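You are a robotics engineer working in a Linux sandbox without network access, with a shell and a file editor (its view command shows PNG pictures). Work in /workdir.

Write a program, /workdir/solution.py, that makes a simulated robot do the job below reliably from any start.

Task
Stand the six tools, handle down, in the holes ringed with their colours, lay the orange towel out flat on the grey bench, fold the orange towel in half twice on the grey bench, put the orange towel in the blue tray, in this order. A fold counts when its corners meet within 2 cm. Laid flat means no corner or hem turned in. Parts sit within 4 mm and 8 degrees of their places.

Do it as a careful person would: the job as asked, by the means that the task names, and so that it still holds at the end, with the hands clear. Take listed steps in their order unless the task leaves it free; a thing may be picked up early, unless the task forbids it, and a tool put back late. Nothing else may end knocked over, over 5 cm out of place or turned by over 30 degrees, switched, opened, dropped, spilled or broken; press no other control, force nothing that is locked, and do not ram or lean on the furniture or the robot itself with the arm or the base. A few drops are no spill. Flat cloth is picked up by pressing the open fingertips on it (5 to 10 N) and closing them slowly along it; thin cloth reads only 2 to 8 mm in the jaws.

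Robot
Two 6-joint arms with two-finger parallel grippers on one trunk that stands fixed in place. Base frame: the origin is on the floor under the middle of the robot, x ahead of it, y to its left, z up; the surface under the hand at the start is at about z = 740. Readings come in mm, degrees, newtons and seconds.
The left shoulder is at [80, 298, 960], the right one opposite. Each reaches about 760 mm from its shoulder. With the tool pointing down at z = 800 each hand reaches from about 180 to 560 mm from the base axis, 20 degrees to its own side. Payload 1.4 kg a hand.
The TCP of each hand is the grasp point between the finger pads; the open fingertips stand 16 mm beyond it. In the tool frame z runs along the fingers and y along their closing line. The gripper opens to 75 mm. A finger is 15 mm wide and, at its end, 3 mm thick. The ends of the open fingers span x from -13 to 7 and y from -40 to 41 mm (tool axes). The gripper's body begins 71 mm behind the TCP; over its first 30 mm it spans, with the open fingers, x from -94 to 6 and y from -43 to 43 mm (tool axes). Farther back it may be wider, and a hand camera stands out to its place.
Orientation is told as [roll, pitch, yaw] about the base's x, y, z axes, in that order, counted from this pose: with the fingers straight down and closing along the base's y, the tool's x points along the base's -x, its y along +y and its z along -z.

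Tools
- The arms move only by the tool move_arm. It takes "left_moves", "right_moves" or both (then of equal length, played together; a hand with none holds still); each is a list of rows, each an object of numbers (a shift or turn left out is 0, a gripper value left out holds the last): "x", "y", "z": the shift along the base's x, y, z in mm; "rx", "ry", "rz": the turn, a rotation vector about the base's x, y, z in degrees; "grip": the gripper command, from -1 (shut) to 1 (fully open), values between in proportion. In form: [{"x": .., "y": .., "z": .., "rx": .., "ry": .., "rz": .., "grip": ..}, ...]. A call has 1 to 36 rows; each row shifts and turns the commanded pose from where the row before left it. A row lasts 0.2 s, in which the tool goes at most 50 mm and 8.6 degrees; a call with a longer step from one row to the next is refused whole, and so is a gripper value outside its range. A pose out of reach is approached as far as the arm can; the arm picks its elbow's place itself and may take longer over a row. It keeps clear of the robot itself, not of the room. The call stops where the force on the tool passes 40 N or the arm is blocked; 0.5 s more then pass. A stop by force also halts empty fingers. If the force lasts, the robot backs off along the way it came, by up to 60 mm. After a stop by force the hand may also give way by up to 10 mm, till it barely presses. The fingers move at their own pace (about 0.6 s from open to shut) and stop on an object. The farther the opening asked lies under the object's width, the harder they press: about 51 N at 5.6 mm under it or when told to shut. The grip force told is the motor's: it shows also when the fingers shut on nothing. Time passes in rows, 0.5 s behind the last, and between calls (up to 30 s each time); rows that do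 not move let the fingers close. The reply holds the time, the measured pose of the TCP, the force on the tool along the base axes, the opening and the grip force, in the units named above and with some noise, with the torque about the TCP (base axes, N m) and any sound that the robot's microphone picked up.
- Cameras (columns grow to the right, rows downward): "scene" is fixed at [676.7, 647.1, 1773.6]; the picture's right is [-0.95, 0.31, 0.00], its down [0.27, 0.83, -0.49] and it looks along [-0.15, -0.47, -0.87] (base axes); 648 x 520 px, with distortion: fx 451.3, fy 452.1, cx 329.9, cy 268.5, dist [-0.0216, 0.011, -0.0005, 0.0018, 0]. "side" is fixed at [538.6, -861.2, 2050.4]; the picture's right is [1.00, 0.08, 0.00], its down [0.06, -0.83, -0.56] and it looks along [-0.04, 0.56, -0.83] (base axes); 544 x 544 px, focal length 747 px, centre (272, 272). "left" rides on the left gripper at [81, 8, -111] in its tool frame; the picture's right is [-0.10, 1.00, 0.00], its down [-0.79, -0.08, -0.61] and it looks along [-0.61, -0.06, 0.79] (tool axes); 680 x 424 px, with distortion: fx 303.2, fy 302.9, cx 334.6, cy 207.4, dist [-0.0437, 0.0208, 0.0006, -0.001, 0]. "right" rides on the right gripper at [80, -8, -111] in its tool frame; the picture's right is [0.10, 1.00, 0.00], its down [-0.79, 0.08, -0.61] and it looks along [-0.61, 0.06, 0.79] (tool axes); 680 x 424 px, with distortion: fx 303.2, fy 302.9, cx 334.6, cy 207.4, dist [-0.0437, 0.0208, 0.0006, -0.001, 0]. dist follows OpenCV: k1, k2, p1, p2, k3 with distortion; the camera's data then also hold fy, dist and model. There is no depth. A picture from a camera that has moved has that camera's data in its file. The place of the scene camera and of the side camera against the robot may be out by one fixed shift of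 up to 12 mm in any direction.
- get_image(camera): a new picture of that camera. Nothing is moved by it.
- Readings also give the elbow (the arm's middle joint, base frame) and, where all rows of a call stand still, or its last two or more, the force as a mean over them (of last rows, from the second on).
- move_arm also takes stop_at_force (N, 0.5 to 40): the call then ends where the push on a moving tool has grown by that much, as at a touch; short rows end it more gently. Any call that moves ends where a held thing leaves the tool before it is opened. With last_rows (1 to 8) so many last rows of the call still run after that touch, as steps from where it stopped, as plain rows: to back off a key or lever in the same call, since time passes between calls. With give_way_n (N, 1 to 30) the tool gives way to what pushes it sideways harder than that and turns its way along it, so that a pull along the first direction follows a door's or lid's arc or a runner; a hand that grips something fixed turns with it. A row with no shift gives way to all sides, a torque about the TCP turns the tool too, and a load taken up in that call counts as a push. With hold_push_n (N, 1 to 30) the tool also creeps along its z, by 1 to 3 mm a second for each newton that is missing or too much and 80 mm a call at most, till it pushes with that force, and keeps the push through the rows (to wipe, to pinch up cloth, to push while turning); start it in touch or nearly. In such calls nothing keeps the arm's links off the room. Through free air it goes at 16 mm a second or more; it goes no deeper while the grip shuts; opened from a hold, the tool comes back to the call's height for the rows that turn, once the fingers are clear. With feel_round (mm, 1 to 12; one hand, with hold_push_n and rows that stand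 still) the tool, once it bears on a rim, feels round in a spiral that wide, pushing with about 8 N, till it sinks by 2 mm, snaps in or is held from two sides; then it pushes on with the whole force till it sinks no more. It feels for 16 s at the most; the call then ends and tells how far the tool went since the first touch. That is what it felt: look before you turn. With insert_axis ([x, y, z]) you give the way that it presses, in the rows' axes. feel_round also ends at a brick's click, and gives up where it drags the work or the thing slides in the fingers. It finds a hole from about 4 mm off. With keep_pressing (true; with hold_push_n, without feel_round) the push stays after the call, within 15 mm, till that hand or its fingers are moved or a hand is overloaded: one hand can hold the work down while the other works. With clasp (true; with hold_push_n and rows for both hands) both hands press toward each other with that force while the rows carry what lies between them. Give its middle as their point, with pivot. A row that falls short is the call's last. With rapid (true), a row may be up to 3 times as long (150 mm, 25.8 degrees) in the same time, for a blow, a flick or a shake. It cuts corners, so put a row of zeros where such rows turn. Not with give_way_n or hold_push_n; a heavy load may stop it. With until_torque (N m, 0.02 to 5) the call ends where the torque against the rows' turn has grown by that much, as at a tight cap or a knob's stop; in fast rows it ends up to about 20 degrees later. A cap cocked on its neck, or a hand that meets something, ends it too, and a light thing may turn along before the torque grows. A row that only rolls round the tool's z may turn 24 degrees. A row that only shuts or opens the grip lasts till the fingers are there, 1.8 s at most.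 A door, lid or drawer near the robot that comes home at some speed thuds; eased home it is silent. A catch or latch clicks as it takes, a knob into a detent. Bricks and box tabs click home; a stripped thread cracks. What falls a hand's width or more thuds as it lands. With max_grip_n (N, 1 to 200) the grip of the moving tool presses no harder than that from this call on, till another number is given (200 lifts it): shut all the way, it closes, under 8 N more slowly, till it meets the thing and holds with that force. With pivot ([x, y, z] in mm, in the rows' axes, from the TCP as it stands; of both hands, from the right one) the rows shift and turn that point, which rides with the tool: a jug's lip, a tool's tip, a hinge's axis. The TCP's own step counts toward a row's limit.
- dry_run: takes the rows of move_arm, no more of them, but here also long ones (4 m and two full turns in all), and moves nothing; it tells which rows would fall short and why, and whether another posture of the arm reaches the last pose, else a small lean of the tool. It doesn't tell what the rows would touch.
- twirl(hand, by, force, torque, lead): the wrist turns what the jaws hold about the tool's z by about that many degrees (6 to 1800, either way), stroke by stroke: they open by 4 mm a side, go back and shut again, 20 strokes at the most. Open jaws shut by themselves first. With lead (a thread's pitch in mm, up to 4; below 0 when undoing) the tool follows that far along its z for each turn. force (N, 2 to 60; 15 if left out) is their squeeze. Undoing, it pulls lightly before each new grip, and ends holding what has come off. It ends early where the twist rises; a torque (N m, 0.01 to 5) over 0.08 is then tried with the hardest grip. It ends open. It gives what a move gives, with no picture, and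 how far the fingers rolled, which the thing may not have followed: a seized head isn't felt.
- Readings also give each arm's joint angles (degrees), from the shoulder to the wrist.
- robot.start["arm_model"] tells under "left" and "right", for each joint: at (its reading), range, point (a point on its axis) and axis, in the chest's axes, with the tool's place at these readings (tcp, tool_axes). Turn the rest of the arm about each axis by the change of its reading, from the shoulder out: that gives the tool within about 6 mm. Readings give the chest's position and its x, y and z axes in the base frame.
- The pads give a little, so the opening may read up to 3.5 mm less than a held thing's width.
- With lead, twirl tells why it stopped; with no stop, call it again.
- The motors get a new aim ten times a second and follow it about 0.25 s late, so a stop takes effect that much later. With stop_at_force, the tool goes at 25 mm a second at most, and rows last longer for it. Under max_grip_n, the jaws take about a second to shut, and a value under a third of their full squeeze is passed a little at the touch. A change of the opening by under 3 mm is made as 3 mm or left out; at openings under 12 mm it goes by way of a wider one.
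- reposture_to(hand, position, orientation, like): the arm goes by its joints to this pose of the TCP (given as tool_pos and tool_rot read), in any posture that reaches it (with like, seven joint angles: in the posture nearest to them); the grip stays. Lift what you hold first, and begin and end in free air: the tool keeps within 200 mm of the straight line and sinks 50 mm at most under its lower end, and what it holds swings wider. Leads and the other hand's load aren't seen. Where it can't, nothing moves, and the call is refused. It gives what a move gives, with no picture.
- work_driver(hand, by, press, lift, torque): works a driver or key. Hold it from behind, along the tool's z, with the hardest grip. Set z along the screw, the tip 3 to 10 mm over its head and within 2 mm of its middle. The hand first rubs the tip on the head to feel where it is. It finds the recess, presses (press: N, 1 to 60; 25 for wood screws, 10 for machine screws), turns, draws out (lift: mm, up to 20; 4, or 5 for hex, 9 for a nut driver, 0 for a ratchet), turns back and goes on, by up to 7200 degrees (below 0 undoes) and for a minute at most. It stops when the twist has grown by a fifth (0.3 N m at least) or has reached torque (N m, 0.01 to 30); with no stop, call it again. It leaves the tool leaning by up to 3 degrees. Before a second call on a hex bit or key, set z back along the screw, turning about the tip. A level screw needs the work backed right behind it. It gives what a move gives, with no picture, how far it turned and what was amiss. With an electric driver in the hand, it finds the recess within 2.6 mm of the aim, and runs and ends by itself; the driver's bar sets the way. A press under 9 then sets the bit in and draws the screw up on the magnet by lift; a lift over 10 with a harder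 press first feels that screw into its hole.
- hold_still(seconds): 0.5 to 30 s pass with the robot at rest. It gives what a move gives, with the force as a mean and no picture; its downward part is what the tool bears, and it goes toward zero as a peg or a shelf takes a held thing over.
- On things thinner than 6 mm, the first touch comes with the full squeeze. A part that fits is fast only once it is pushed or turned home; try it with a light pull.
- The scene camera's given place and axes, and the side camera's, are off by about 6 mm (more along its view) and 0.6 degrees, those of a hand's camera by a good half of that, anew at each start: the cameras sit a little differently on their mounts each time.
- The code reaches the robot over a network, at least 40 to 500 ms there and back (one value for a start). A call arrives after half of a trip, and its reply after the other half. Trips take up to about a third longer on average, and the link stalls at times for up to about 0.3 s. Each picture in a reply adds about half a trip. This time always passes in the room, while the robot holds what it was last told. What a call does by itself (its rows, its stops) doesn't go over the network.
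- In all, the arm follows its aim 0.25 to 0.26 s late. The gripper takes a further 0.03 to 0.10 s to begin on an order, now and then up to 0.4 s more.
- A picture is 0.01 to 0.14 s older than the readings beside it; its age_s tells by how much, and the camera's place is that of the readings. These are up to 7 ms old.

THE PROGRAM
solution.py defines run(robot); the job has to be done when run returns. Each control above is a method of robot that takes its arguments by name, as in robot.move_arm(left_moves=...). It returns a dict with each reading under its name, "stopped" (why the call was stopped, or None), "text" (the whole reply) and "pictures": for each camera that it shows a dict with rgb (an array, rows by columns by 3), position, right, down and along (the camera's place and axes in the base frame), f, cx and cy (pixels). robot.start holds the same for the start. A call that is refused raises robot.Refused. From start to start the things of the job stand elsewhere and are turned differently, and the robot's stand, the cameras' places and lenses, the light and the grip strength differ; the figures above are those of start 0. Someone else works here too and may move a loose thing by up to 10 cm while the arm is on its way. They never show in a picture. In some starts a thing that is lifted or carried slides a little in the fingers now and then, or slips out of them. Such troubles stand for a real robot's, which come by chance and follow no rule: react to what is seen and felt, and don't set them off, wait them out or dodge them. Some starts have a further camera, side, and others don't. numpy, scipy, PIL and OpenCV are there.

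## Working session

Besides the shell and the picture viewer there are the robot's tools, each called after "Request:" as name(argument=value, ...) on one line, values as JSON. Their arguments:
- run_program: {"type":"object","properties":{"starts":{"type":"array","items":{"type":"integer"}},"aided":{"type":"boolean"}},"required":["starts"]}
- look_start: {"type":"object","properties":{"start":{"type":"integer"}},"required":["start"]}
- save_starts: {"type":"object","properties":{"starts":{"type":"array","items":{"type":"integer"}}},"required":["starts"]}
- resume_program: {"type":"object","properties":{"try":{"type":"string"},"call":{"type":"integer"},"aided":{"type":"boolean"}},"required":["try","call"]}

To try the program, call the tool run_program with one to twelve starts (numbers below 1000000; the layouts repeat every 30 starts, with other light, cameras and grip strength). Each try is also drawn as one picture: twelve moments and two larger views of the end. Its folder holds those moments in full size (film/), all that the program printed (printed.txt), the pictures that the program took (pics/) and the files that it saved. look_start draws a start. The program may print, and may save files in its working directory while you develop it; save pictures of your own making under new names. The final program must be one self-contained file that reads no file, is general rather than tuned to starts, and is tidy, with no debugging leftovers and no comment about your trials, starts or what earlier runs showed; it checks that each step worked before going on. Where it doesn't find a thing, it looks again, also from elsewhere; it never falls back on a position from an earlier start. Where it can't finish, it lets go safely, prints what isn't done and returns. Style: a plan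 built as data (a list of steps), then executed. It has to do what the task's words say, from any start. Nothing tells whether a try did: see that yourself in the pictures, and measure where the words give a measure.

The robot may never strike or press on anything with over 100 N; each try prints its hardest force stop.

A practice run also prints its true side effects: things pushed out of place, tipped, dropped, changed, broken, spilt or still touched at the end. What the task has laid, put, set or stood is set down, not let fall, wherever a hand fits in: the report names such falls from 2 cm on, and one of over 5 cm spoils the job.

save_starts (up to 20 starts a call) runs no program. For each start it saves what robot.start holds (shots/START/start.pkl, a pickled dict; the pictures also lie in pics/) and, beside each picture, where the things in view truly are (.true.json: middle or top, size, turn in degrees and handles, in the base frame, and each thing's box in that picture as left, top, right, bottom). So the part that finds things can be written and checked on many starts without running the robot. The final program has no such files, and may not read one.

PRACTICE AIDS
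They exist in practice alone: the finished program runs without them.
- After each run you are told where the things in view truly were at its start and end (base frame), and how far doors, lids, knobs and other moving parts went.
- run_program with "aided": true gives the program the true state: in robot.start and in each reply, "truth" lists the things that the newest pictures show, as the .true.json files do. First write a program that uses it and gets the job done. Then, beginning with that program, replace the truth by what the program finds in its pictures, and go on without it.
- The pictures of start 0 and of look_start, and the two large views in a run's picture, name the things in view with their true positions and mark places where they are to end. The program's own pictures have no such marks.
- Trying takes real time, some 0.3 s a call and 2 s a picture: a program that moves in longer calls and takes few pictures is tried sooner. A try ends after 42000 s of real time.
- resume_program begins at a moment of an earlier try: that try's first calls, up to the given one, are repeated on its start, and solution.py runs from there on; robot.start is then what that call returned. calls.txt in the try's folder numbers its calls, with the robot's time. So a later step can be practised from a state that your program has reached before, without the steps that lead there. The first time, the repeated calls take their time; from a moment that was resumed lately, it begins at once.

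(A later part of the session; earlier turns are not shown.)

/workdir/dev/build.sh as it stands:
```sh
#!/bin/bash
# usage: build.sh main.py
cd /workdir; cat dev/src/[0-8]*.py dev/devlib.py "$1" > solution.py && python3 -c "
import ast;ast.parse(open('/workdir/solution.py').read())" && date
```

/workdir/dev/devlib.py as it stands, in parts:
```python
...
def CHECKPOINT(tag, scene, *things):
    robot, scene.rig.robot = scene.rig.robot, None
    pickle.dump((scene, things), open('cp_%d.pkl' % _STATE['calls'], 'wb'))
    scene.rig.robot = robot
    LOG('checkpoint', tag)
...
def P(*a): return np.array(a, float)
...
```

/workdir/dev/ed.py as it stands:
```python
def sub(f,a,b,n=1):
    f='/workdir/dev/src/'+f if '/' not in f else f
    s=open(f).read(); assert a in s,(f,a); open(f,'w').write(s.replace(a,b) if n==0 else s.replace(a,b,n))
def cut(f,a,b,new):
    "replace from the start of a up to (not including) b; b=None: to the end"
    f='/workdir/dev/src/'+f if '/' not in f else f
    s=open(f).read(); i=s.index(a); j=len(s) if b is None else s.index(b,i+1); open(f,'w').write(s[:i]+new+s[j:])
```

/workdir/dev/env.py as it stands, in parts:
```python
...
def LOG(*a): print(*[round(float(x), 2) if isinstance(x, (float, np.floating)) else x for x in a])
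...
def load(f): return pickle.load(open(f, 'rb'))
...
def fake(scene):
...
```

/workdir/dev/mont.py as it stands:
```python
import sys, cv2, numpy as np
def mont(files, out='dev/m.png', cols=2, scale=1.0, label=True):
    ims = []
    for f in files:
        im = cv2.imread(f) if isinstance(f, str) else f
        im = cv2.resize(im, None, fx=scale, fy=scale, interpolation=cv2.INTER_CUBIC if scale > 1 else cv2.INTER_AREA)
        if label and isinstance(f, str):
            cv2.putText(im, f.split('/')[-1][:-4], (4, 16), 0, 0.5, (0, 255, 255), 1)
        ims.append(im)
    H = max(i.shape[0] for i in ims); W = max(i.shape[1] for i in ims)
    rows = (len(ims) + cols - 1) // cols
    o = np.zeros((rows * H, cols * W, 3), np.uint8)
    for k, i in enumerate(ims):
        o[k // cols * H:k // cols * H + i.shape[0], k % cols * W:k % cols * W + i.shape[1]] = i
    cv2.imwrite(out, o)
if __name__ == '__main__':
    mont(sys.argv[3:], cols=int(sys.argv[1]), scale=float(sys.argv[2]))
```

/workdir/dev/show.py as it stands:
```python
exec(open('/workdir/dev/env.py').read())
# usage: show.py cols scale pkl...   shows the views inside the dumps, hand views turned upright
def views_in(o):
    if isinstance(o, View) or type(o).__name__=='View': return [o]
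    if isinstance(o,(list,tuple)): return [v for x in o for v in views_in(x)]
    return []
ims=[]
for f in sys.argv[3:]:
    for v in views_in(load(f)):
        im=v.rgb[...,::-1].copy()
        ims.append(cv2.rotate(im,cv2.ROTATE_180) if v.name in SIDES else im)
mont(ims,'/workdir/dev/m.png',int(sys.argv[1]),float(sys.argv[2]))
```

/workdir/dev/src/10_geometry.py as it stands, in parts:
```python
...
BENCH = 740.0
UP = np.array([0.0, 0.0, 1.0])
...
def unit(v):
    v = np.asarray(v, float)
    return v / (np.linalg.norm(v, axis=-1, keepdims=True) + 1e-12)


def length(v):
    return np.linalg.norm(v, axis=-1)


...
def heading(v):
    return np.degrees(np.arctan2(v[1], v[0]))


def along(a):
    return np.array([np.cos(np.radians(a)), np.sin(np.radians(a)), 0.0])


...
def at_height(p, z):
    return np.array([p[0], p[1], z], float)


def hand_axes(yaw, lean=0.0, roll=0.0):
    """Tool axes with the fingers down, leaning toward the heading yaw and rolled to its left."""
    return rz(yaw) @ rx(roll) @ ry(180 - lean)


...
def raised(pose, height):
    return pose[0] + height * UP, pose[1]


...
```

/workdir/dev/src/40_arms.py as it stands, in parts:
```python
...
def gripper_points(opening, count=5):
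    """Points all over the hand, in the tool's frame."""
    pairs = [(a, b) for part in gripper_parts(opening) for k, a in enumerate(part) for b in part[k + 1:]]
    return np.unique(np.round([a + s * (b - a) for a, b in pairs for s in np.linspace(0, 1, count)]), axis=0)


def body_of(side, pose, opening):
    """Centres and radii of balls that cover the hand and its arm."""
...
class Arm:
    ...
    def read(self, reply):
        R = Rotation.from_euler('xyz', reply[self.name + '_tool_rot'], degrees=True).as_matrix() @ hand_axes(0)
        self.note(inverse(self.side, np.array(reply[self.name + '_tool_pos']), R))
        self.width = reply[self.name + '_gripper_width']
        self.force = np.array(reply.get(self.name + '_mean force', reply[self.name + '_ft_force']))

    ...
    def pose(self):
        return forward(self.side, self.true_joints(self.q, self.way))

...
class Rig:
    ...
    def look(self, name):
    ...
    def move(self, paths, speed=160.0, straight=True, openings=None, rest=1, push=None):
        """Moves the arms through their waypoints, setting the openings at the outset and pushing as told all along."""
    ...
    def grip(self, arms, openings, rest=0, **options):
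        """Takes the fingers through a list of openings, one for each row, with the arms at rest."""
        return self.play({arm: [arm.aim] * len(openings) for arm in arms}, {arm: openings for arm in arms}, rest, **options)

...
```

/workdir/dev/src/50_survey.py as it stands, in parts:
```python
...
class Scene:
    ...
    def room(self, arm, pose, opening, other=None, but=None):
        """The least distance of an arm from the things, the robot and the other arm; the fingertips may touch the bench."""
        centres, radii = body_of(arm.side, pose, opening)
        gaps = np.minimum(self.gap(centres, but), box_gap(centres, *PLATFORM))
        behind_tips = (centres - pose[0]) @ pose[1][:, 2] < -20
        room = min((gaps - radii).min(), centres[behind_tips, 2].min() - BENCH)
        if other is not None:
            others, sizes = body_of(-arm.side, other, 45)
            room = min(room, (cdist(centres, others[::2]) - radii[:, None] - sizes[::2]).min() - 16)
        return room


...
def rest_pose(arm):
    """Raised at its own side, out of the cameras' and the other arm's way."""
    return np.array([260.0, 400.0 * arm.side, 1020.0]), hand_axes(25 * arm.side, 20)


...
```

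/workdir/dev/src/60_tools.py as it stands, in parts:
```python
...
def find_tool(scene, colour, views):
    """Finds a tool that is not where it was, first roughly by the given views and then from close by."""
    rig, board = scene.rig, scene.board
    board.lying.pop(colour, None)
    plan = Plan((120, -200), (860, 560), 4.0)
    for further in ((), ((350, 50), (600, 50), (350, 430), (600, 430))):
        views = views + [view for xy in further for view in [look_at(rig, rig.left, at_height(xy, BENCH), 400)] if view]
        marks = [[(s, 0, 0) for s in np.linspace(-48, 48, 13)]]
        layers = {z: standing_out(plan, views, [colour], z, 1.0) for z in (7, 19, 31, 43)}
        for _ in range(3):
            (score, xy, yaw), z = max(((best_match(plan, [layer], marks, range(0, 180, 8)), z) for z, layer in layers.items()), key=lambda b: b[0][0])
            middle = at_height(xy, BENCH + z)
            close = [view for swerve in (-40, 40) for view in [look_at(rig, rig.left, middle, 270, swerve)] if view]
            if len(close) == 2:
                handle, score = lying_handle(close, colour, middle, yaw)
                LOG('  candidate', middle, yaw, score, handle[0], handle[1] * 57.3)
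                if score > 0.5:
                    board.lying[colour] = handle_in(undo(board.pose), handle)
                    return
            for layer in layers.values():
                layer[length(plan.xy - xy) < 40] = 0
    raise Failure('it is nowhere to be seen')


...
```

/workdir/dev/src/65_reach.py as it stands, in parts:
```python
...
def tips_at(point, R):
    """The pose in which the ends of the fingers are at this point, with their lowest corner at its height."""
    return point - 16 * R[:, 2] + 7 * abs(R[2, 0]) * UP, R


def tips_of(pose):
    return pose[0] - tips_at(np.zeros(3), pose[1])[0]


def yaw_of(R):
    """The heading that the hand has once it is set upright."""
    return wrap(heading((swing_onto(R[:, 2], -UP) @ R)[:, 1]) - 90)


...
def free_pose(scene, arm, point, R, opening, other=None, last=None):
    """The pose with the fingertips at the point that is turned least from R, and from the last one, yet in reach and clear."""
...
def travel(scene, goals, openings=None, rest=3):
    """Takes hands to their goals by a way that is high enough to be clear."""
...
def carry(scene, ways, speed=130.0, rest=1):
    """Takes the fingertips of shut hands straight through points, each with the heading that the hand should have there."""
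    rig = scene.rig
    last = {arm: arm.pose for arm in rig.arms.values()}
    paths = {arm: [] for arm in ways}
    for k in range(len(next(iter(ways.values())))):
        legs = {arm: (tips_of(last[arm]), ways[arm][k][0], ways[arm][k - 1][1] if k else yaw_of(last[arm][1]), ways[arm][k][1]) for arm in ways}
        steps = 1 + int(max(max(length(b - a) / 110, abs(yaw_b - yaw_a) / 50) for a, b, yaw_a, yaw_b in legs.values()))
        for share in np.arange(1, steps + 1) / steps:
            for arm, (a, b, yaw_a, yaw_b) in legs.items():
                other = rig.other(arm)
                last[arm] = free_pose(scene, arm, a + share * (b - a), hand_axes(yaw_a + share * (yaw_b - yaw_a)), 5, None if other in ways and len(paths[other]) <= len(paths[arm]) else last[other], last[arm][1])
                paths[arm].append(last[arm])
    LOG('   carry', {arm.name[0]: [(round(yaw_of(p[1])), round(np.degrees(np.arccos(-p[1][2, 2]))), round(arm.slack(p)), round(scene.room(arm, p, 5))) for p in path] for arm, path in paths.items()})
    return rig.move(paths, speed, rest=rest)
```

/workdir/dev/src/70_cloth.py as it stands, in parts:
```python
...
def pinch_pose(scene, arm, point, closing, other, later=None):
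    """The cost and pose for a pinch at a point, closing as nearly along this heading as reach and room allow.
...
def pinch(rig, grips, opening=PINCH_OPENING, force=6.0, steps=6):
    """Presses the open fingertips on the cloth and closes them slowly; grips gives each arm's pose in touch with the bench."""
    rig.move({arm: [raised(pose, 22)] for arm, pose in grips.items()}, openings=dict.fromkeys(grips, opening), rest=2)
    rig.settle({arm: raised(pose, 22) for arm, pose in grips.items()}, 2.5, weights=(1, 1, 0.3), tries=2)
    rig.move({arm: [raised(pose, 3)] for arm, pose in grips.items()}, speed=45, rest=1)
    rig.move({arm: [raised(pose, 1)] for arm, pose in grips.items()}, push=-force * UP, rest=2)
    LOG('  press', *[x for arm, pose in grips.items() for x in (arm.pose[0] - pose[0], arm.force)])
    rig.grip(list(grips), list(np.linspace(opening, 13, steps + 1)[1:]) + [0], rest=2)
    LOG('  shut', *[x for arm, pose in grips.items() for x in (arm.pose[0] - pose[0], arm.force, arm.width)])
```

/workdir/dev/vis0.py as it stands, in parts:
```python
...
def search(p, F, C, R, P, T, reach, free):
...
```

```bash
cd /workdir; cat > dev/c2.py <<'EOF'
exec(open('/workdir/dev/env.py').read())
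out=load(sorted(glob.glob('/workdir/runs/*/probe.pkl'))[-1])
rows=[]
for a,b,t in out:
    if 'every' not in t and ('row 3' not in t or 'row 2' in t or 'row 1' in t or 'other arm' not in t): continue
    (c, r), (d, s) = body_of(1, a, 40), body_of(-1, b, 40)
    D=(cdist(c, d) - r[:, None] - s); i,j=np.unravel_index(D.argmin(),D.shape)
    name=lambda k: int(k) if k<9 else gripper_points(40,3)[k-9].tolist()
    rows.append((round(float(D.min()),1),'every' in t,name(i),name(j)))
rows.sort(key=lambda r:r[0])
print(len(rows),''.join('.' if r[1] else 'X' for r in rows))
print([r[0] for r in rows[::20]])
for r in rows:
    if (r[1] and r[0]<-15) or (not r[1] and r[0]>12): print(r)
EOF
python3 dev/c2.py | head -50
```

```text
400 XXXX..XXXX..XX.X..X..XXX..X.XX.X..XXX.X.X..X.XX..X.......XX...XX.XX....X..X..XX..........XX.....................X..X...............X.XX..........X.............X.......X........................................................................................................................................................................................................................................
[-25.0, -20.4, -16.0, -11.3, -5.8, -2.0, 2.4, 4.1, 6.1, 9.6, 12.5, 15.2, 19.8, 23.5, 27.2, 29.2, 32.4, 37.1, 41.1, 44.7]
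(-24.3, True, [84.0, -20.0, -134.0], 8)
(-24.3, True, 8, 8)
(-23.1, True, 7, 8)
(-22.9, True, [84.0, -20.0, -134.0], 8)
(-22.2, True, 8, 8)
(-22.1, True, 8, 8)
(-21.6, True, 8, 7)
(-20.6, True, 7, 8)
(-20.4, True, 8, [-8.0, 35.0, -150.0])
(-19.2, True, 8, 8)
(-19.1, True, 8, 8)
(-18.8, True, 8, [96.0, 20.0, -134.0])
(-18.5, True, [-8.0, -35.0, -150.0], 8)
(-17.9, True, 8, 8)
(-17.7, True, 8, 8)
(-17.0, True, 8, 8)
(-16.5, True, 8, 7)
(-15.9, True, 8, 8)
(-15.6, True, 8, [-80.0, 35.0, -150.0])
(-15.3, True, [-80.0, -35.0, -150.0], 8)
```

```bash
cd /workdir; python3 - <<'EOF'
import sys; sys.path.insert(0,'dev')
from ed import *
sub('50_survey.py',"(cdist(centres, others[::2]) - radii[:, None] - sizes[::2]).min() - 16)","(cdist(centres, others) - radii[:, None] - sizes).min() - 6)")
cut('70_cloth.py',"    rig.move({arm: [raised(pose, 1)]",None,'''    for _ in range(3):
        rig.move({arm: [raised(pose, 1)] for arm, pose in grips.items()}, push=-force * UP, rest=2)
        LOG('  press', *[x for arm, pose in grips.items() for x in (arm.pose[0] - pose[0], arm.force)])
        widest = max(arm.width for arm in grips)
        if rig.grip(list(grips), [w for w in np.linspace(opening, 13, steps + 1)[1:] if w < widest - 3] + [0], rest=2):
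            break
    LOG('  shut', *[x for arm, pose in grips.items() for x in (arm.pose[0] - pose[0], arm.force, arm.width)])
''')
cut('65_reach.py',"            for arm, (a, b, yaw_a, yaw_b) in legs.items():","    LOG('   carry'",'''            for checked in (False, True) if len(ways) > 1 else (True,):
                before = {arm: paths[arm][-1] if paths[arm] else arm.pose for arm in ways}
                for arm, (a, b, yaw_a, yaw_b) in legs.items():
                    other = last[rig.other(arm)] if checked else None
                    last[arm] = free_pose(scene, arm, a + share * (b - a), hand_axes(yaw_a + share * (yaw_b - yaw_a)), 5, other, before[arm][1])
            for arm in ways:
                paths[arm].append(last[arm])
''')
EOF
cat > dev/t4.py <<'EOF'

def off(scene, arms):
    scene.rig.grip(arms, [30], rest=1)
    carry(scene, {a: [(tips_of(a.pose) + [0, 0, 60], yaw_of(a.pose[1]))] for a in arms}, rest=2)
def run(robot):
    robot = Spy(robot)
    scene, = RESTORE(robot, '/workdir/runs/017_start6/cp_100.pkl'); rig = scene.rig; L, R = rig.left, rig.right
    rig.look('scene'); c = TOWEL()
    grips = {}
    for arm, k, n1, n2 in ((L, 0, 1, 3), (R, 1, 0, 2)):
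        inward = heading(unit(c[n1] - c[k]) + unit(c[n2] - c[k]))
        cost, grips[arm] = pinch_pose(scene, arm, at_height(c[k] + 14 * along(inward), BENCH), inward, None, (40 * arm.side, P(450, 146 * arm.side, 0)))
        LOG(inward, cost, yaw_of(grips[arm][1]))
    travel(scene, {a: raised(p, 60) for a, p in grips.items()})
    pinch(rig, grips, steps=3)
    SNAP(rig, 'shut', ['left', 'right'])
    y = {a: yaw_of(p[1]) for a, p in grips.items()}; t = {a: tips_of(p) for a, p in grips.items()}
    carry(scene, {a: [(t[a] + [10, 0, 60], y[a]), (P(250, t[a][1], 1030), 60 * a.side)] for a in grips}, speed=100, rest=2)
    SNAP(rig, 'up', ['scene'])
    carry(scene, {a: [(P(255, t[a][1], 945), 65 * a.side), (P(330, t[a][1], 890), 80 * a.side)] for a in grips}, speed=100, rest=3)
    SNAP(rig, 'over', ['scene', 'left', 'right'])
    c = TOWEL(); ways = {}
    for arm, k in ((L, 3), (R, 2)):
        b = at_height(c[k] + [-10, -10 * arm.side, 0], BENCH + 14)
        ways[arm] = [(b + [-45, 0, 60], 90 * arm.side), (b + [-8, 0, 14], 95 * arm.side), (b, 95 * arm.side)]
    carry(scene, ways, speed=80, rest=2)
    SNAP(rig, 'down', ['left', 'right'])
    off(scene, [L, R])
    SNAP(rig, 'off', ['left', 'right'])
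    travel(scene, {a: rest_pose(a) for a in (L, R)})
    SNAP(rig, 'half')
    CHECKPOINT('half', scene)
EOF
cat > dev/c3.py <<'EOF'
exec(open('/workdir/dev/env.py').read())
import re
src=open('/workdir/dev/'+sys.argv[1]).read()
path=re.search(r"RESTORE\(robot, '(.*?)'",src).group(1)
def RESTORE(robot,path):
    scene,things=load(path); fake(scene); scene.rig.look=lambda n:None; return (scene,*things)
Spy=lambda r:r
SNAP=CHECKPOINT=lambda *a:None
seq=[np.array(x,float) for x in eval(sys.argv[2])]
TOWEL=lambda:seq.pop(0) if len(seq)>1 else seq[0]
exec(src); t=time.time(); run(None); print(time.time()-t)
EOF
python3 dev/c3.py t4.py "[[[206, 138, 743], [220, -150, 752], [632, -137, 743], [605, 157, 750]],[[206, 138, 743], [220, -150, 752], [470, -137, 743], [455, 157, 750]]]"; dev/build.sh dev/t4.py
```

```text
-42.24 8.79 47.76
47.29 5.76 -42.71
   travel 70 2.98 20.98
  press [-0.5  7.3 -5.8] [ 1.1 -0.4 -1.7] [-0.1 -6.2 -5.7] [ 0.3  0.5 -1.6]
  shut [-0.5  7.3 -5.8] [ 1.1 -0.4 -1.7] 4 [-0.1 -6.2 -5.7] [ 0.3  0.5 -1.6] 4
   carry {'l': [(48, 0, 32, 33), (52, 0, 32, 59), (56, 0, 14, 111), (60, 16, 12, 182)], 'r': [(-43, 0, 33, 45), (-48, 0, 32, 67), (-54, 0, 14, 114), (-60, 16, 12, 182)]}
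   carry {'l': [(65, 0, 16, 114), (80, 0, 14, 156)], 'r': [(-65, 0, 16, 114), (-80, 0, 17, 120)]}
   carry {'l': [(85, 0, 13, 121), (90, 0, 11, 83), (95, 0, 8, 49), (95, 0, 8, 39)], 'r': [(-85, 0, 14, 82), (-90, 0, 10, 57), (-95, 0, 6, 35), (-95, 0, 7, 29)]}
   carry {'l': [(95, 0, 8, 80)], 'r': [(-95, 0, 7, 57)]}
   travel 70 38.9 56.9
1.4850196838378906
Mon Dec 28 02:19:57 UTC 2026
```

Request:
resume_program(try="runs/017_start6", call=100, aided=true)

```text
start 6: the program ran to its end; ended at 218 s after 26 calls; force stops 0; side effects: none; picture: runs/020_start6/film.png
truly, at the start (base frame, mm): tool stand middle [601.0, 297.0, 772.0], turned -96.0 degrees; red mop brush middle [318.0, 330.0, 770.0], turned -6.0 degrees; blue ball stylus middle [361.0, 327.0, 770.0], turned -6.0 degrees; yellow sponge stick middle [403.0, 322.0, 770.0], turned -6.0 degrees; green rubber shaper middle [447.0, 320.0, 770.0], turned -6.0 degrees; purple liner brush middle [489.0, 312.0, 770.0], turned -6.0 degrees; black hole punch middle [532.0, 307.0, 770.0], turned -6.0 degrees; orange towel middle [459.0, 23.0, 762.0], its own corners [[385.0, 69.0, 743.0], [453.0, -39.0, 745.0], [578.0, -75.0, 747.0], [444.0, 84.0, 764.0]], 30% lying open; grey bench top [480.0, 15.0, 740.0], turned -90.0 degrees; blue tray top [511.0, -317.0, 744.0], turned -91.0 degrees; tool board middle [466.0, 312.0, 754.0], turned -96.0 degrees
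truly, at the end (base frame, mm): tool stand middle [601.0, 297.0, 772.0], turned -96.0 degrees; red mop brush middle [318.0, 330.0, 770.0], turned -6.0 degrees; blue ball stylus middle [361.0, 327.0, 770.0], turned -6.0 degrees; yellow sponge stick middle [403.0, 322.0, 770.0], turned -6.0 degrees; green rubber shaper middle [447.0, 320.0, 770.0], turned -6.0 degrees; purple liner brush middle [489.0, 312.0, 770.0], turned -6.0 degrees; black hole punch middle [532.0, 307.0, 770.0], turned -6.0 degrees; orange towel middle [344.0, -129.0, 753.0], its own corners [[308.0, -55.0, 750.0], [505.0, -164.0, 754.0], [522.0, -166.0, 743.0], [312.0, 42.0, 750.0]], 40% lying open; grey bench top [480.0, 15.0, 740.0], turned -90.0 degrees; blue tray top [511.0, -317.0, 744.0], turned -91.0 degrees; tool board middle [466.0, 312.0, 754.0], turned -96.0 degrees; blue tray middle [511.0, -317.0, 755.0], turned -91.0 degrees
```

```bash
cd /workdir; cut -c1-300 runs/020_start6/log.txt | grep -v carry; python3 dev/show.py 4 0.72 runs/020_start6/d00[1-4]*.pkl
```

```text
 179.6 #101 -42.24 8.79 47.76
 179.6 #101 47.29 5.76 -42.71
 179.6 #101    travel 70 2.98 20.98
 190.2 #107   press [-1.9 -2.3  2.4] [-3.6  2.8 13.4] [-1.3 -1.   0.1] [-3.2 -2.5  8.9]
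 197.4 #108   shut [ 9.5 -9.1  2.7] [-1.7  0.4 10.2] 3.8 [6.6 4.  0.3] [-1.4 -1.2  7.1] 3.6
 197.4 #110 SNAP 1 shut [[220, 117, 742], [235, -137, 752], [630, -138, 743], [606, 157, 750]] 0.98 756.0 {}
 201.5 #111   REPLY {'stopped': 'stopped in row 16 (left hand): the held thing left the tool; the commanded pose is now the measured one'}
 201.5 #112 SNAP 2 up [[174, -120, 768], [241, -144, 1041], [514, -171, 743], [313, 46, 750]] 0.4 1041.0 {}
 205.0 #116 SNAP 3 over [[301, -55, 756], [326, -140, 898], [511, -173, 743], [310, 43, 750]] 0.43 898.0 {}
 209.9 #119 SNAP 4 down [[308, -55, 750], [499, -160, 768], [521, -167, 743], [312, 42, 750]] 0.4 794.0 {}
 212.9 #123 SNAP 5 off [[308, -55, 750], [505, -164, 754], [522, -166, 743], [312, 42, 750]] 0.4 792.0 {}
 212.9 #123    travel 70 28.23 46.23
 217.9 #126 SNAP 6 half [[308, -55, 750], [505, -164, 754], [522, -166, 743], [312, 42, 750]] 0.4 792.0 {}
 217.9 #126 checkpoint half
```

View /workdir/dev/m.png

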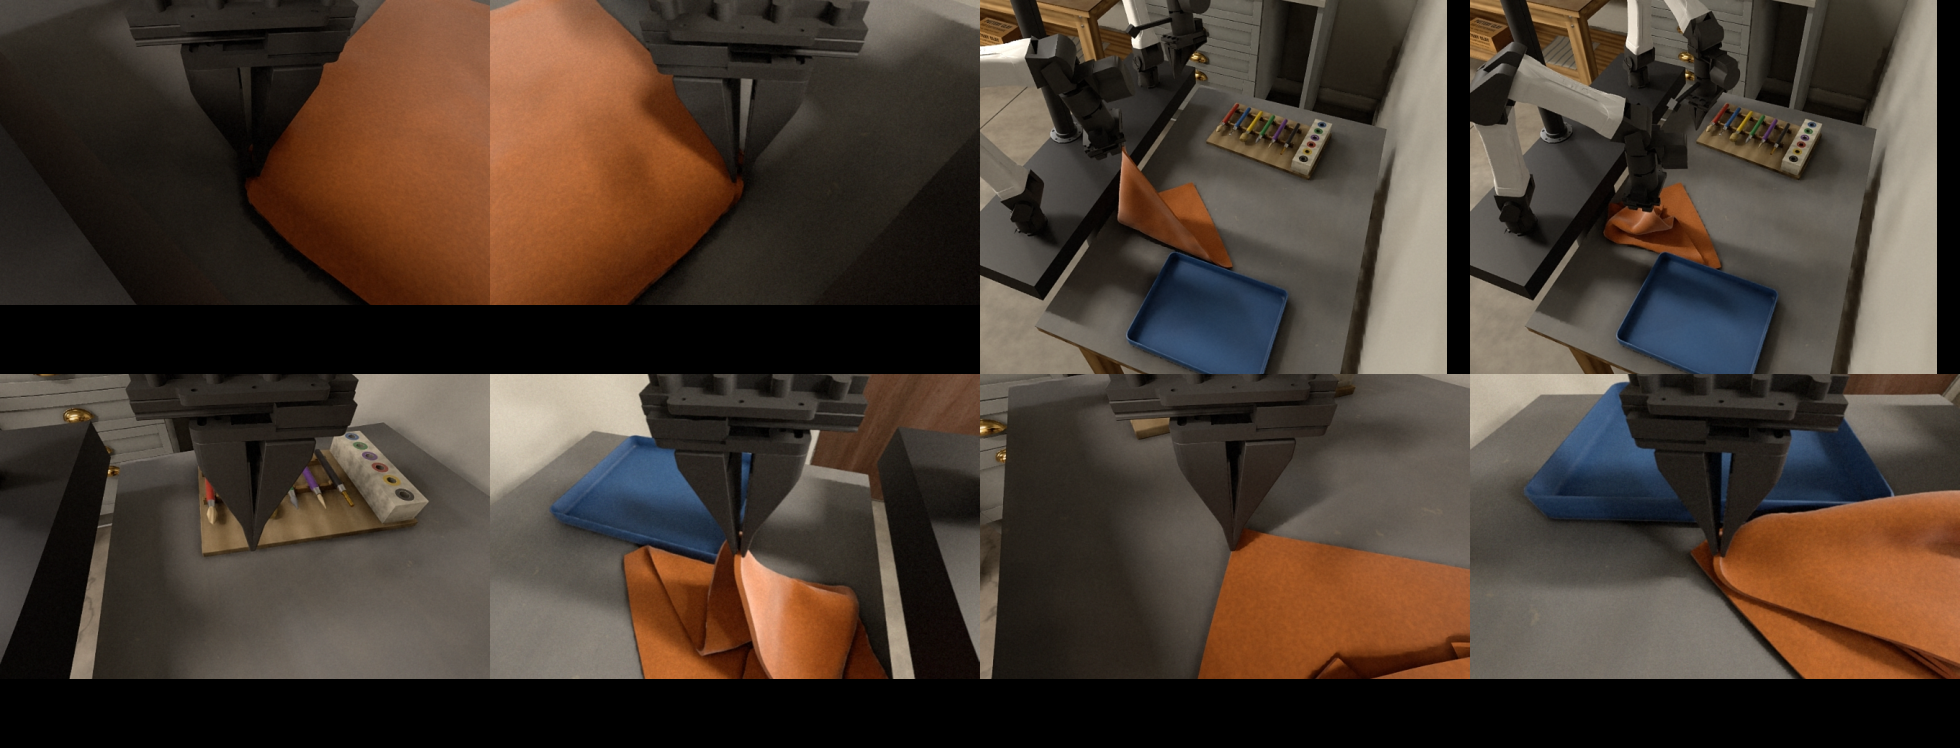

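```bash
cd /workdir; cat > dev/t4.py <<'EOF'

def off(scene, arms):
    scene.rig.grip(arms, [30], rest=1)
    carry(scene, {a: [(tips_of(a.pose) + [0, 0, 60], yaw_of(a.pose[1]))] for a in arms}, rest=2)
def run(robot):
    robot = Spy(robot)
    scene, = RESTORE(robot, '/workdir/runs/017_start6/cp_100.pkl'); rig = scene.rig; L, R = rig.left, rig.right
    for inside, opening, force, steps in ((14, 42, 4, 3), (22, 56, 4, 3), (28, 42, 4, 3), (30, 70, 4, 3), (22, 56, 7, 1), (18, 42, 4, 1)):
        rig.look('scene'); c = TOWEL()
        LOG('TEST', inside, opening, force, steps, c[:2].tolist())
        grips = {}
        for arm, k, n1, n2 in ((L, 0, 1, 3), (R, 1, 0, 2)):
            inward = heading(unit(c[n1] - c[k]) + unit(c[n2] - c[k]))
            cost, grips[arm] = pinch_pose(scene, arm, at_height(c[k] + inside * along(inward), BENCH), inward, None)
        travel(scene, {a: raised(p, 40) for a, p in grips.items()}, openings={L: opening, R: opening})
        pinch(rig, grips, opening, force, steps)
        y = {a: yaw_of(p[1]) for a, p in grips.items()}; t = {a: at_height(tips_of(a.pose), BENCH + 30) for a, p in grips.items()}
        for d in range(0, 60, 5):
            ok = rig.move({a: [tips_at(t[a] + [0, a.side * d, 0], grips[a][1])] for a in grips}, speed=50, rest=3)
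            if d == 0: SNAP(rig, 'up', ['left', 'right'])
            LOG('   pull', 2 * d, length(tips_of(L.pose) - tips_of(R.pose)) - length(t[L] - t[R]), L.force[1], R.force[1], L.width, R.width)
            if not ok or min(L.width, R.width) < 1 or abs(L.force[1]) > 16: break
        rig.move({a: [tips_at(t[a] - 22 * UP, grips[a][1])] for a in grips}, speed=50, rest=1)
        off(scene, [L, R])
EOF
dev/build.sh dev/t4.py
```

```text
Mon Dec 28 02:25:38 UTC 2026
```

Request:
resume_program(try="runs/017_start6", call=100, aided=true)

```text
start 6: the program ran to its end; ended at 341 s after 104 calls; force stops 0; side effects: none; picture: runs/021_start6/film.png
truly, at the start (base frame, mm): tool stand middle [601.0, 297.0, 772.0], turned -96.0 degrees; red mop brush middle [318.0, 330.0, 770.0], turned -6.0 degrees; blue ball stylus middle [361.0, 327.0, 770.0], turned -6.0 degrees; yellow sponge stick middle [403.0, 322.0, 770.0], turned -6.0 degrees; green rubber shaper middle [447.0, 320.0, 770.0], turned -6.0 degrees; purple liner brush middle [489.0, 312.0, 770.0], turned -6.0 degrees; black hole punch middle [532.0, 307.0, 770.0], turned -6.0 degrees; orange towel middle [459.0, 23.0, 762.0], its own corners [[385.0, 69.0, 743.0], [453.0, -39.0, 745.0], [578.0, -75.0, 747.0], [444.0, 84.0, 764.0]], 30% lying open; grey bench top [480.0, 15.0, 740.0], turned -90.0 degrees; blue tray top [511.0, -317.0, 744.0], turned -91.0 degrees; tool board middle [466.0, 312.0, 754.0], turned -96.0 degrees
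truly, at the end (base frame, mm): tool stand middle [601.0, 297.0, 772.0], turned -96.0 degrees; red mop brush middle [318.0, 330.0, 770.0], turned -6.0 degrees; blue ball stylus middle [361.0, 327.0, 770.0], turned -6.0 degrees; yellow sponge stick middle [403.0, 322.0, 770.0], turned -6.0 degrees; green rubber shaper middle [447.0, 320.0, 770.0], turned -6.0 degrees; purple liner brush middle [489.0, 312.0, 770.0], turned -6.0 degrees; black hole punch middle [532.0, 307.0, 770.0], turned -6.0 degrees; orange towel middle [388.0, 3.0, 743.0], its own corners [[177.0, 140.0, 743.0], [195.0, -150.0, 743.0], [604.0, -134.0, 743.0], [581.0, 159.0, 750.0]], 100% lying open; grey bench top [480.0, 15.0, 740.0], turned -90.0 degrees; blue tray top [511.0, -317.0, 744.0], turned -91.0 degrees; tool board middle [466.0, 312.0, 754.0], turned -96.0 degrees; blue tray middle [511.0, -317.0, 755.0], turned -91.0 degrees
```

```bash
cd /workdir; cut -c1-200 runs/021_start6/log.txt | grep -v "carry\|travel"; python3 dev/show.py 4 0.72 runs/021_start6/d00*.pkl
```

```text
 179.6 #101 TEST 14 42 4 3 [[206.0, 138.0, 743.0], [220.0, -150.0, 752.0]]
 190.1 #107   press [ 0.1 -1.   2.3] [-3.8  3.1 13.3] [-0.3 -0.9  0.4] [-2.9 -1.9  6.8]
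 197.3 #108   shut [12.  -9.5  2.5] [-1.5  0.4 10.1] 0.0 [6.9 4.1 0.8] [-2.3 -0.9  5.5] 3.6
 199.0 #111 SNAP 1 up [[204, 136, 743], [239, -137, 784], [630, -138, 743], [606, 157, 750]] 1.0 784.0 {}
 199.0 #111    pull 0 1.98 0.6 -0.57 0.0 2.3
 203.4 #115 TEST 22 56 4 3 [[203.0, 136.0, 743.0], [224.0, -150.0, 758.0]]
 211.8 #121   press [-2.2  1.4  2.2] [-0.8  1.  13.8] [ 0.  -0.5  0.7] [-2.5 -1.4  3.3]
 219.5 #122   shut [ 11.  -10.6   1.5] [ 0.  -0.8  9.8] 5.0 [11.   6.6  1.3] [-1.2  0.4  2.8] 4.2
 221.3 #125 SNAP 2 up [[234, 108, 771], [255, -128, 793], [625, -137, 743], [603, 156, 750]] 0.95 793.0 {}
 221.3 #125    pull 0 -3.44 0.01 -0.14 4.6 4.0
 222.8 #126    pull 10 2.74 -3.48 2.91 4.8 4.0
 224.3 #127    pull 20 8.36 -4.34 4.73 4.8 4.0
 225.9 #128    pull 30 13.45 -5.28 4.91 5.0 4.0
 227.6 #129    pull 40 22.73 -5.21 4.15 5.0 4.0
 229.1 #130    pull 50 25.61 -5.87 6.02 5.2 4.0
 230.7 #131    pull 60 28.49 -7.28 6.42 5.2 4.2
 232.4 #132    pull 70 30.38 -7.75 8.18 5.5 4.2
 234.2 #133    pull 80 32.88 -9.04 9.17 5.5 4.2
 236.1 #134    pull 90 32.0 -10.41 10.29 3.4 4.2
 238.1 #135    pull 100 33.89 -10.56 11.39 3.6 4.2
 240.3 #136    pull 110 36.02 -12.63 12.39 3.6 4.2
 245.0 #140 TEST 28 42 4 3 [[191.0, 125.0, 743.0], [219.0, -158.0, 754.0]]
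 253.3 #146   press [-0.7 -2.7  2.6] [-2.6  3.2 11.5] [-2.5 -2.  -0. ] [-0.1 -0.4  7.1]
 260.3 #147   shut [  7.9 -10.5   3.1] [-1.7  1.4  8.6] 1.9 [ 2.2  1.2 -0.6] [-0.2  0.   7.9] 4.4
 262.3 #150 SNAP 3 up [[217, 114, 769], [240, -136, 769], [619, -135, 743], [591, 158, 750]] 0.97 788.0 {}
 262.3 #150    pull 0 -1.72 0.47 0.94 1.9 4.4
 263.8 #151    pull 10 4.96 -3.86 3.79 1.9 4.4
 265.2 #152    pull 20 7.31 -3.82 4.49 1.9 4.4
 266.7 #153    pull 30 10.23 -5.85 5.32 1.9 4.4
 268.3 #154    pull 40 11.65 -6.42 6.76 1.9 4.4
 270.0 #155    pull 50 13.65 -8.29 7.03 1.9 4.4
 271.8 #156    pull 60 15.32 -9.02 8.7 1.9 4.4
 273.7 #157    pull 70 17.23 -9.71 9.15 1.9 4.4
 275.7 #158    pull 80 18.47 -10.74 10.89 1.9 4.2
 277.6 #159    pull 90 20.19 -11.8 11.55 1.9 4.2
 279.8 #160    pull 100 22.13 -12.36 12.97 1.9 4.2
 282.2 #161    pull 110 23.34 -14.08 14.16 1.9 4.2
 286.9 #165 TEST 30 70 4 3 [[187.0, 121.0, 743.0], [214.0, -166.0, 743.0]]
 293.7 #170   REPLY {'left hand out of reach, approached as far as the arm can': "row 1 (row 1: the arm would meet the robot's body; short by 3.0 mm and 0.0 degrees)"}
 294.9 #171   press [-0.6 -0.1  9.6] [-0.2 -0.6  1.9] [1.7 0.1 8.2] [ 0.4 -0.5  1.4]
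 296.9 #172   shut [-1.3  0.6  8.9] [-0.3 -0.4  1.7] 0.0 [ 1.7 -0.   8. ] [ 0.3 -0.3  1.7] 0.0
 298.6 #175 SNAP 4 up [[187, 121, 743], [208, -168, 743], [616, -136, 743], [586, 156, 750]] 1.0 755.0 {}
 298.6 #175    pull 0 -9.18 -0.26 -0.04 0.0 0.0
 303.3 #179 TEST 22 56 7 1 [[187.0, 121.0, 743.0], [208.0, -168.0, 743.0]]
 310.9 #184   press [1.7 7.6 3.8] [-0.2 -0.   2.5] [-0.4 -1.3  5.8] [0.  0.3 1.5]
 317.8 #185   shut [4.1 6.3 3.4] [-0.2  0.2  3.5] 4.2 [-0.8 -1.7  5.2] [0.  0.3 1.7] 0.0
 319.6 #188 SNAP 5 up [[207, 122, 774], [195, -150, 743], [604, -134, 743], [581, 159, 750]] 0.99 793.0 {}
 319.6 #188    pull 0 -9.41 -0.8 -0.05 4.2 0.0
 324.3 #192 TEST 18 42 4 1 [[177.0, 140.0, 743.0], [195.0, -150.0, 743.0]]
 332.6 #197   press [ 4.1 -0.2  9.2] [0.2 0.  2. ] [-0.8 -0.8  8.3] [-0.3  0.7  2. ]
 334.2 #198   shut [5.  0.1 8.5] [-0.4 -0.1  1.8] 0.0 [-1.4 -1.2  7.9] [0.  0.6 1.5] 0.0
 335.9 #201 SNAP 6 up [[177, 140, 743], [195, -150, 743], [604, -134, 743], [581, 159, 750]] 1.0 752.0 {}
 335.9 #201    pull 0 -9.87 -0.8 -0.16 0.0 0.0
```

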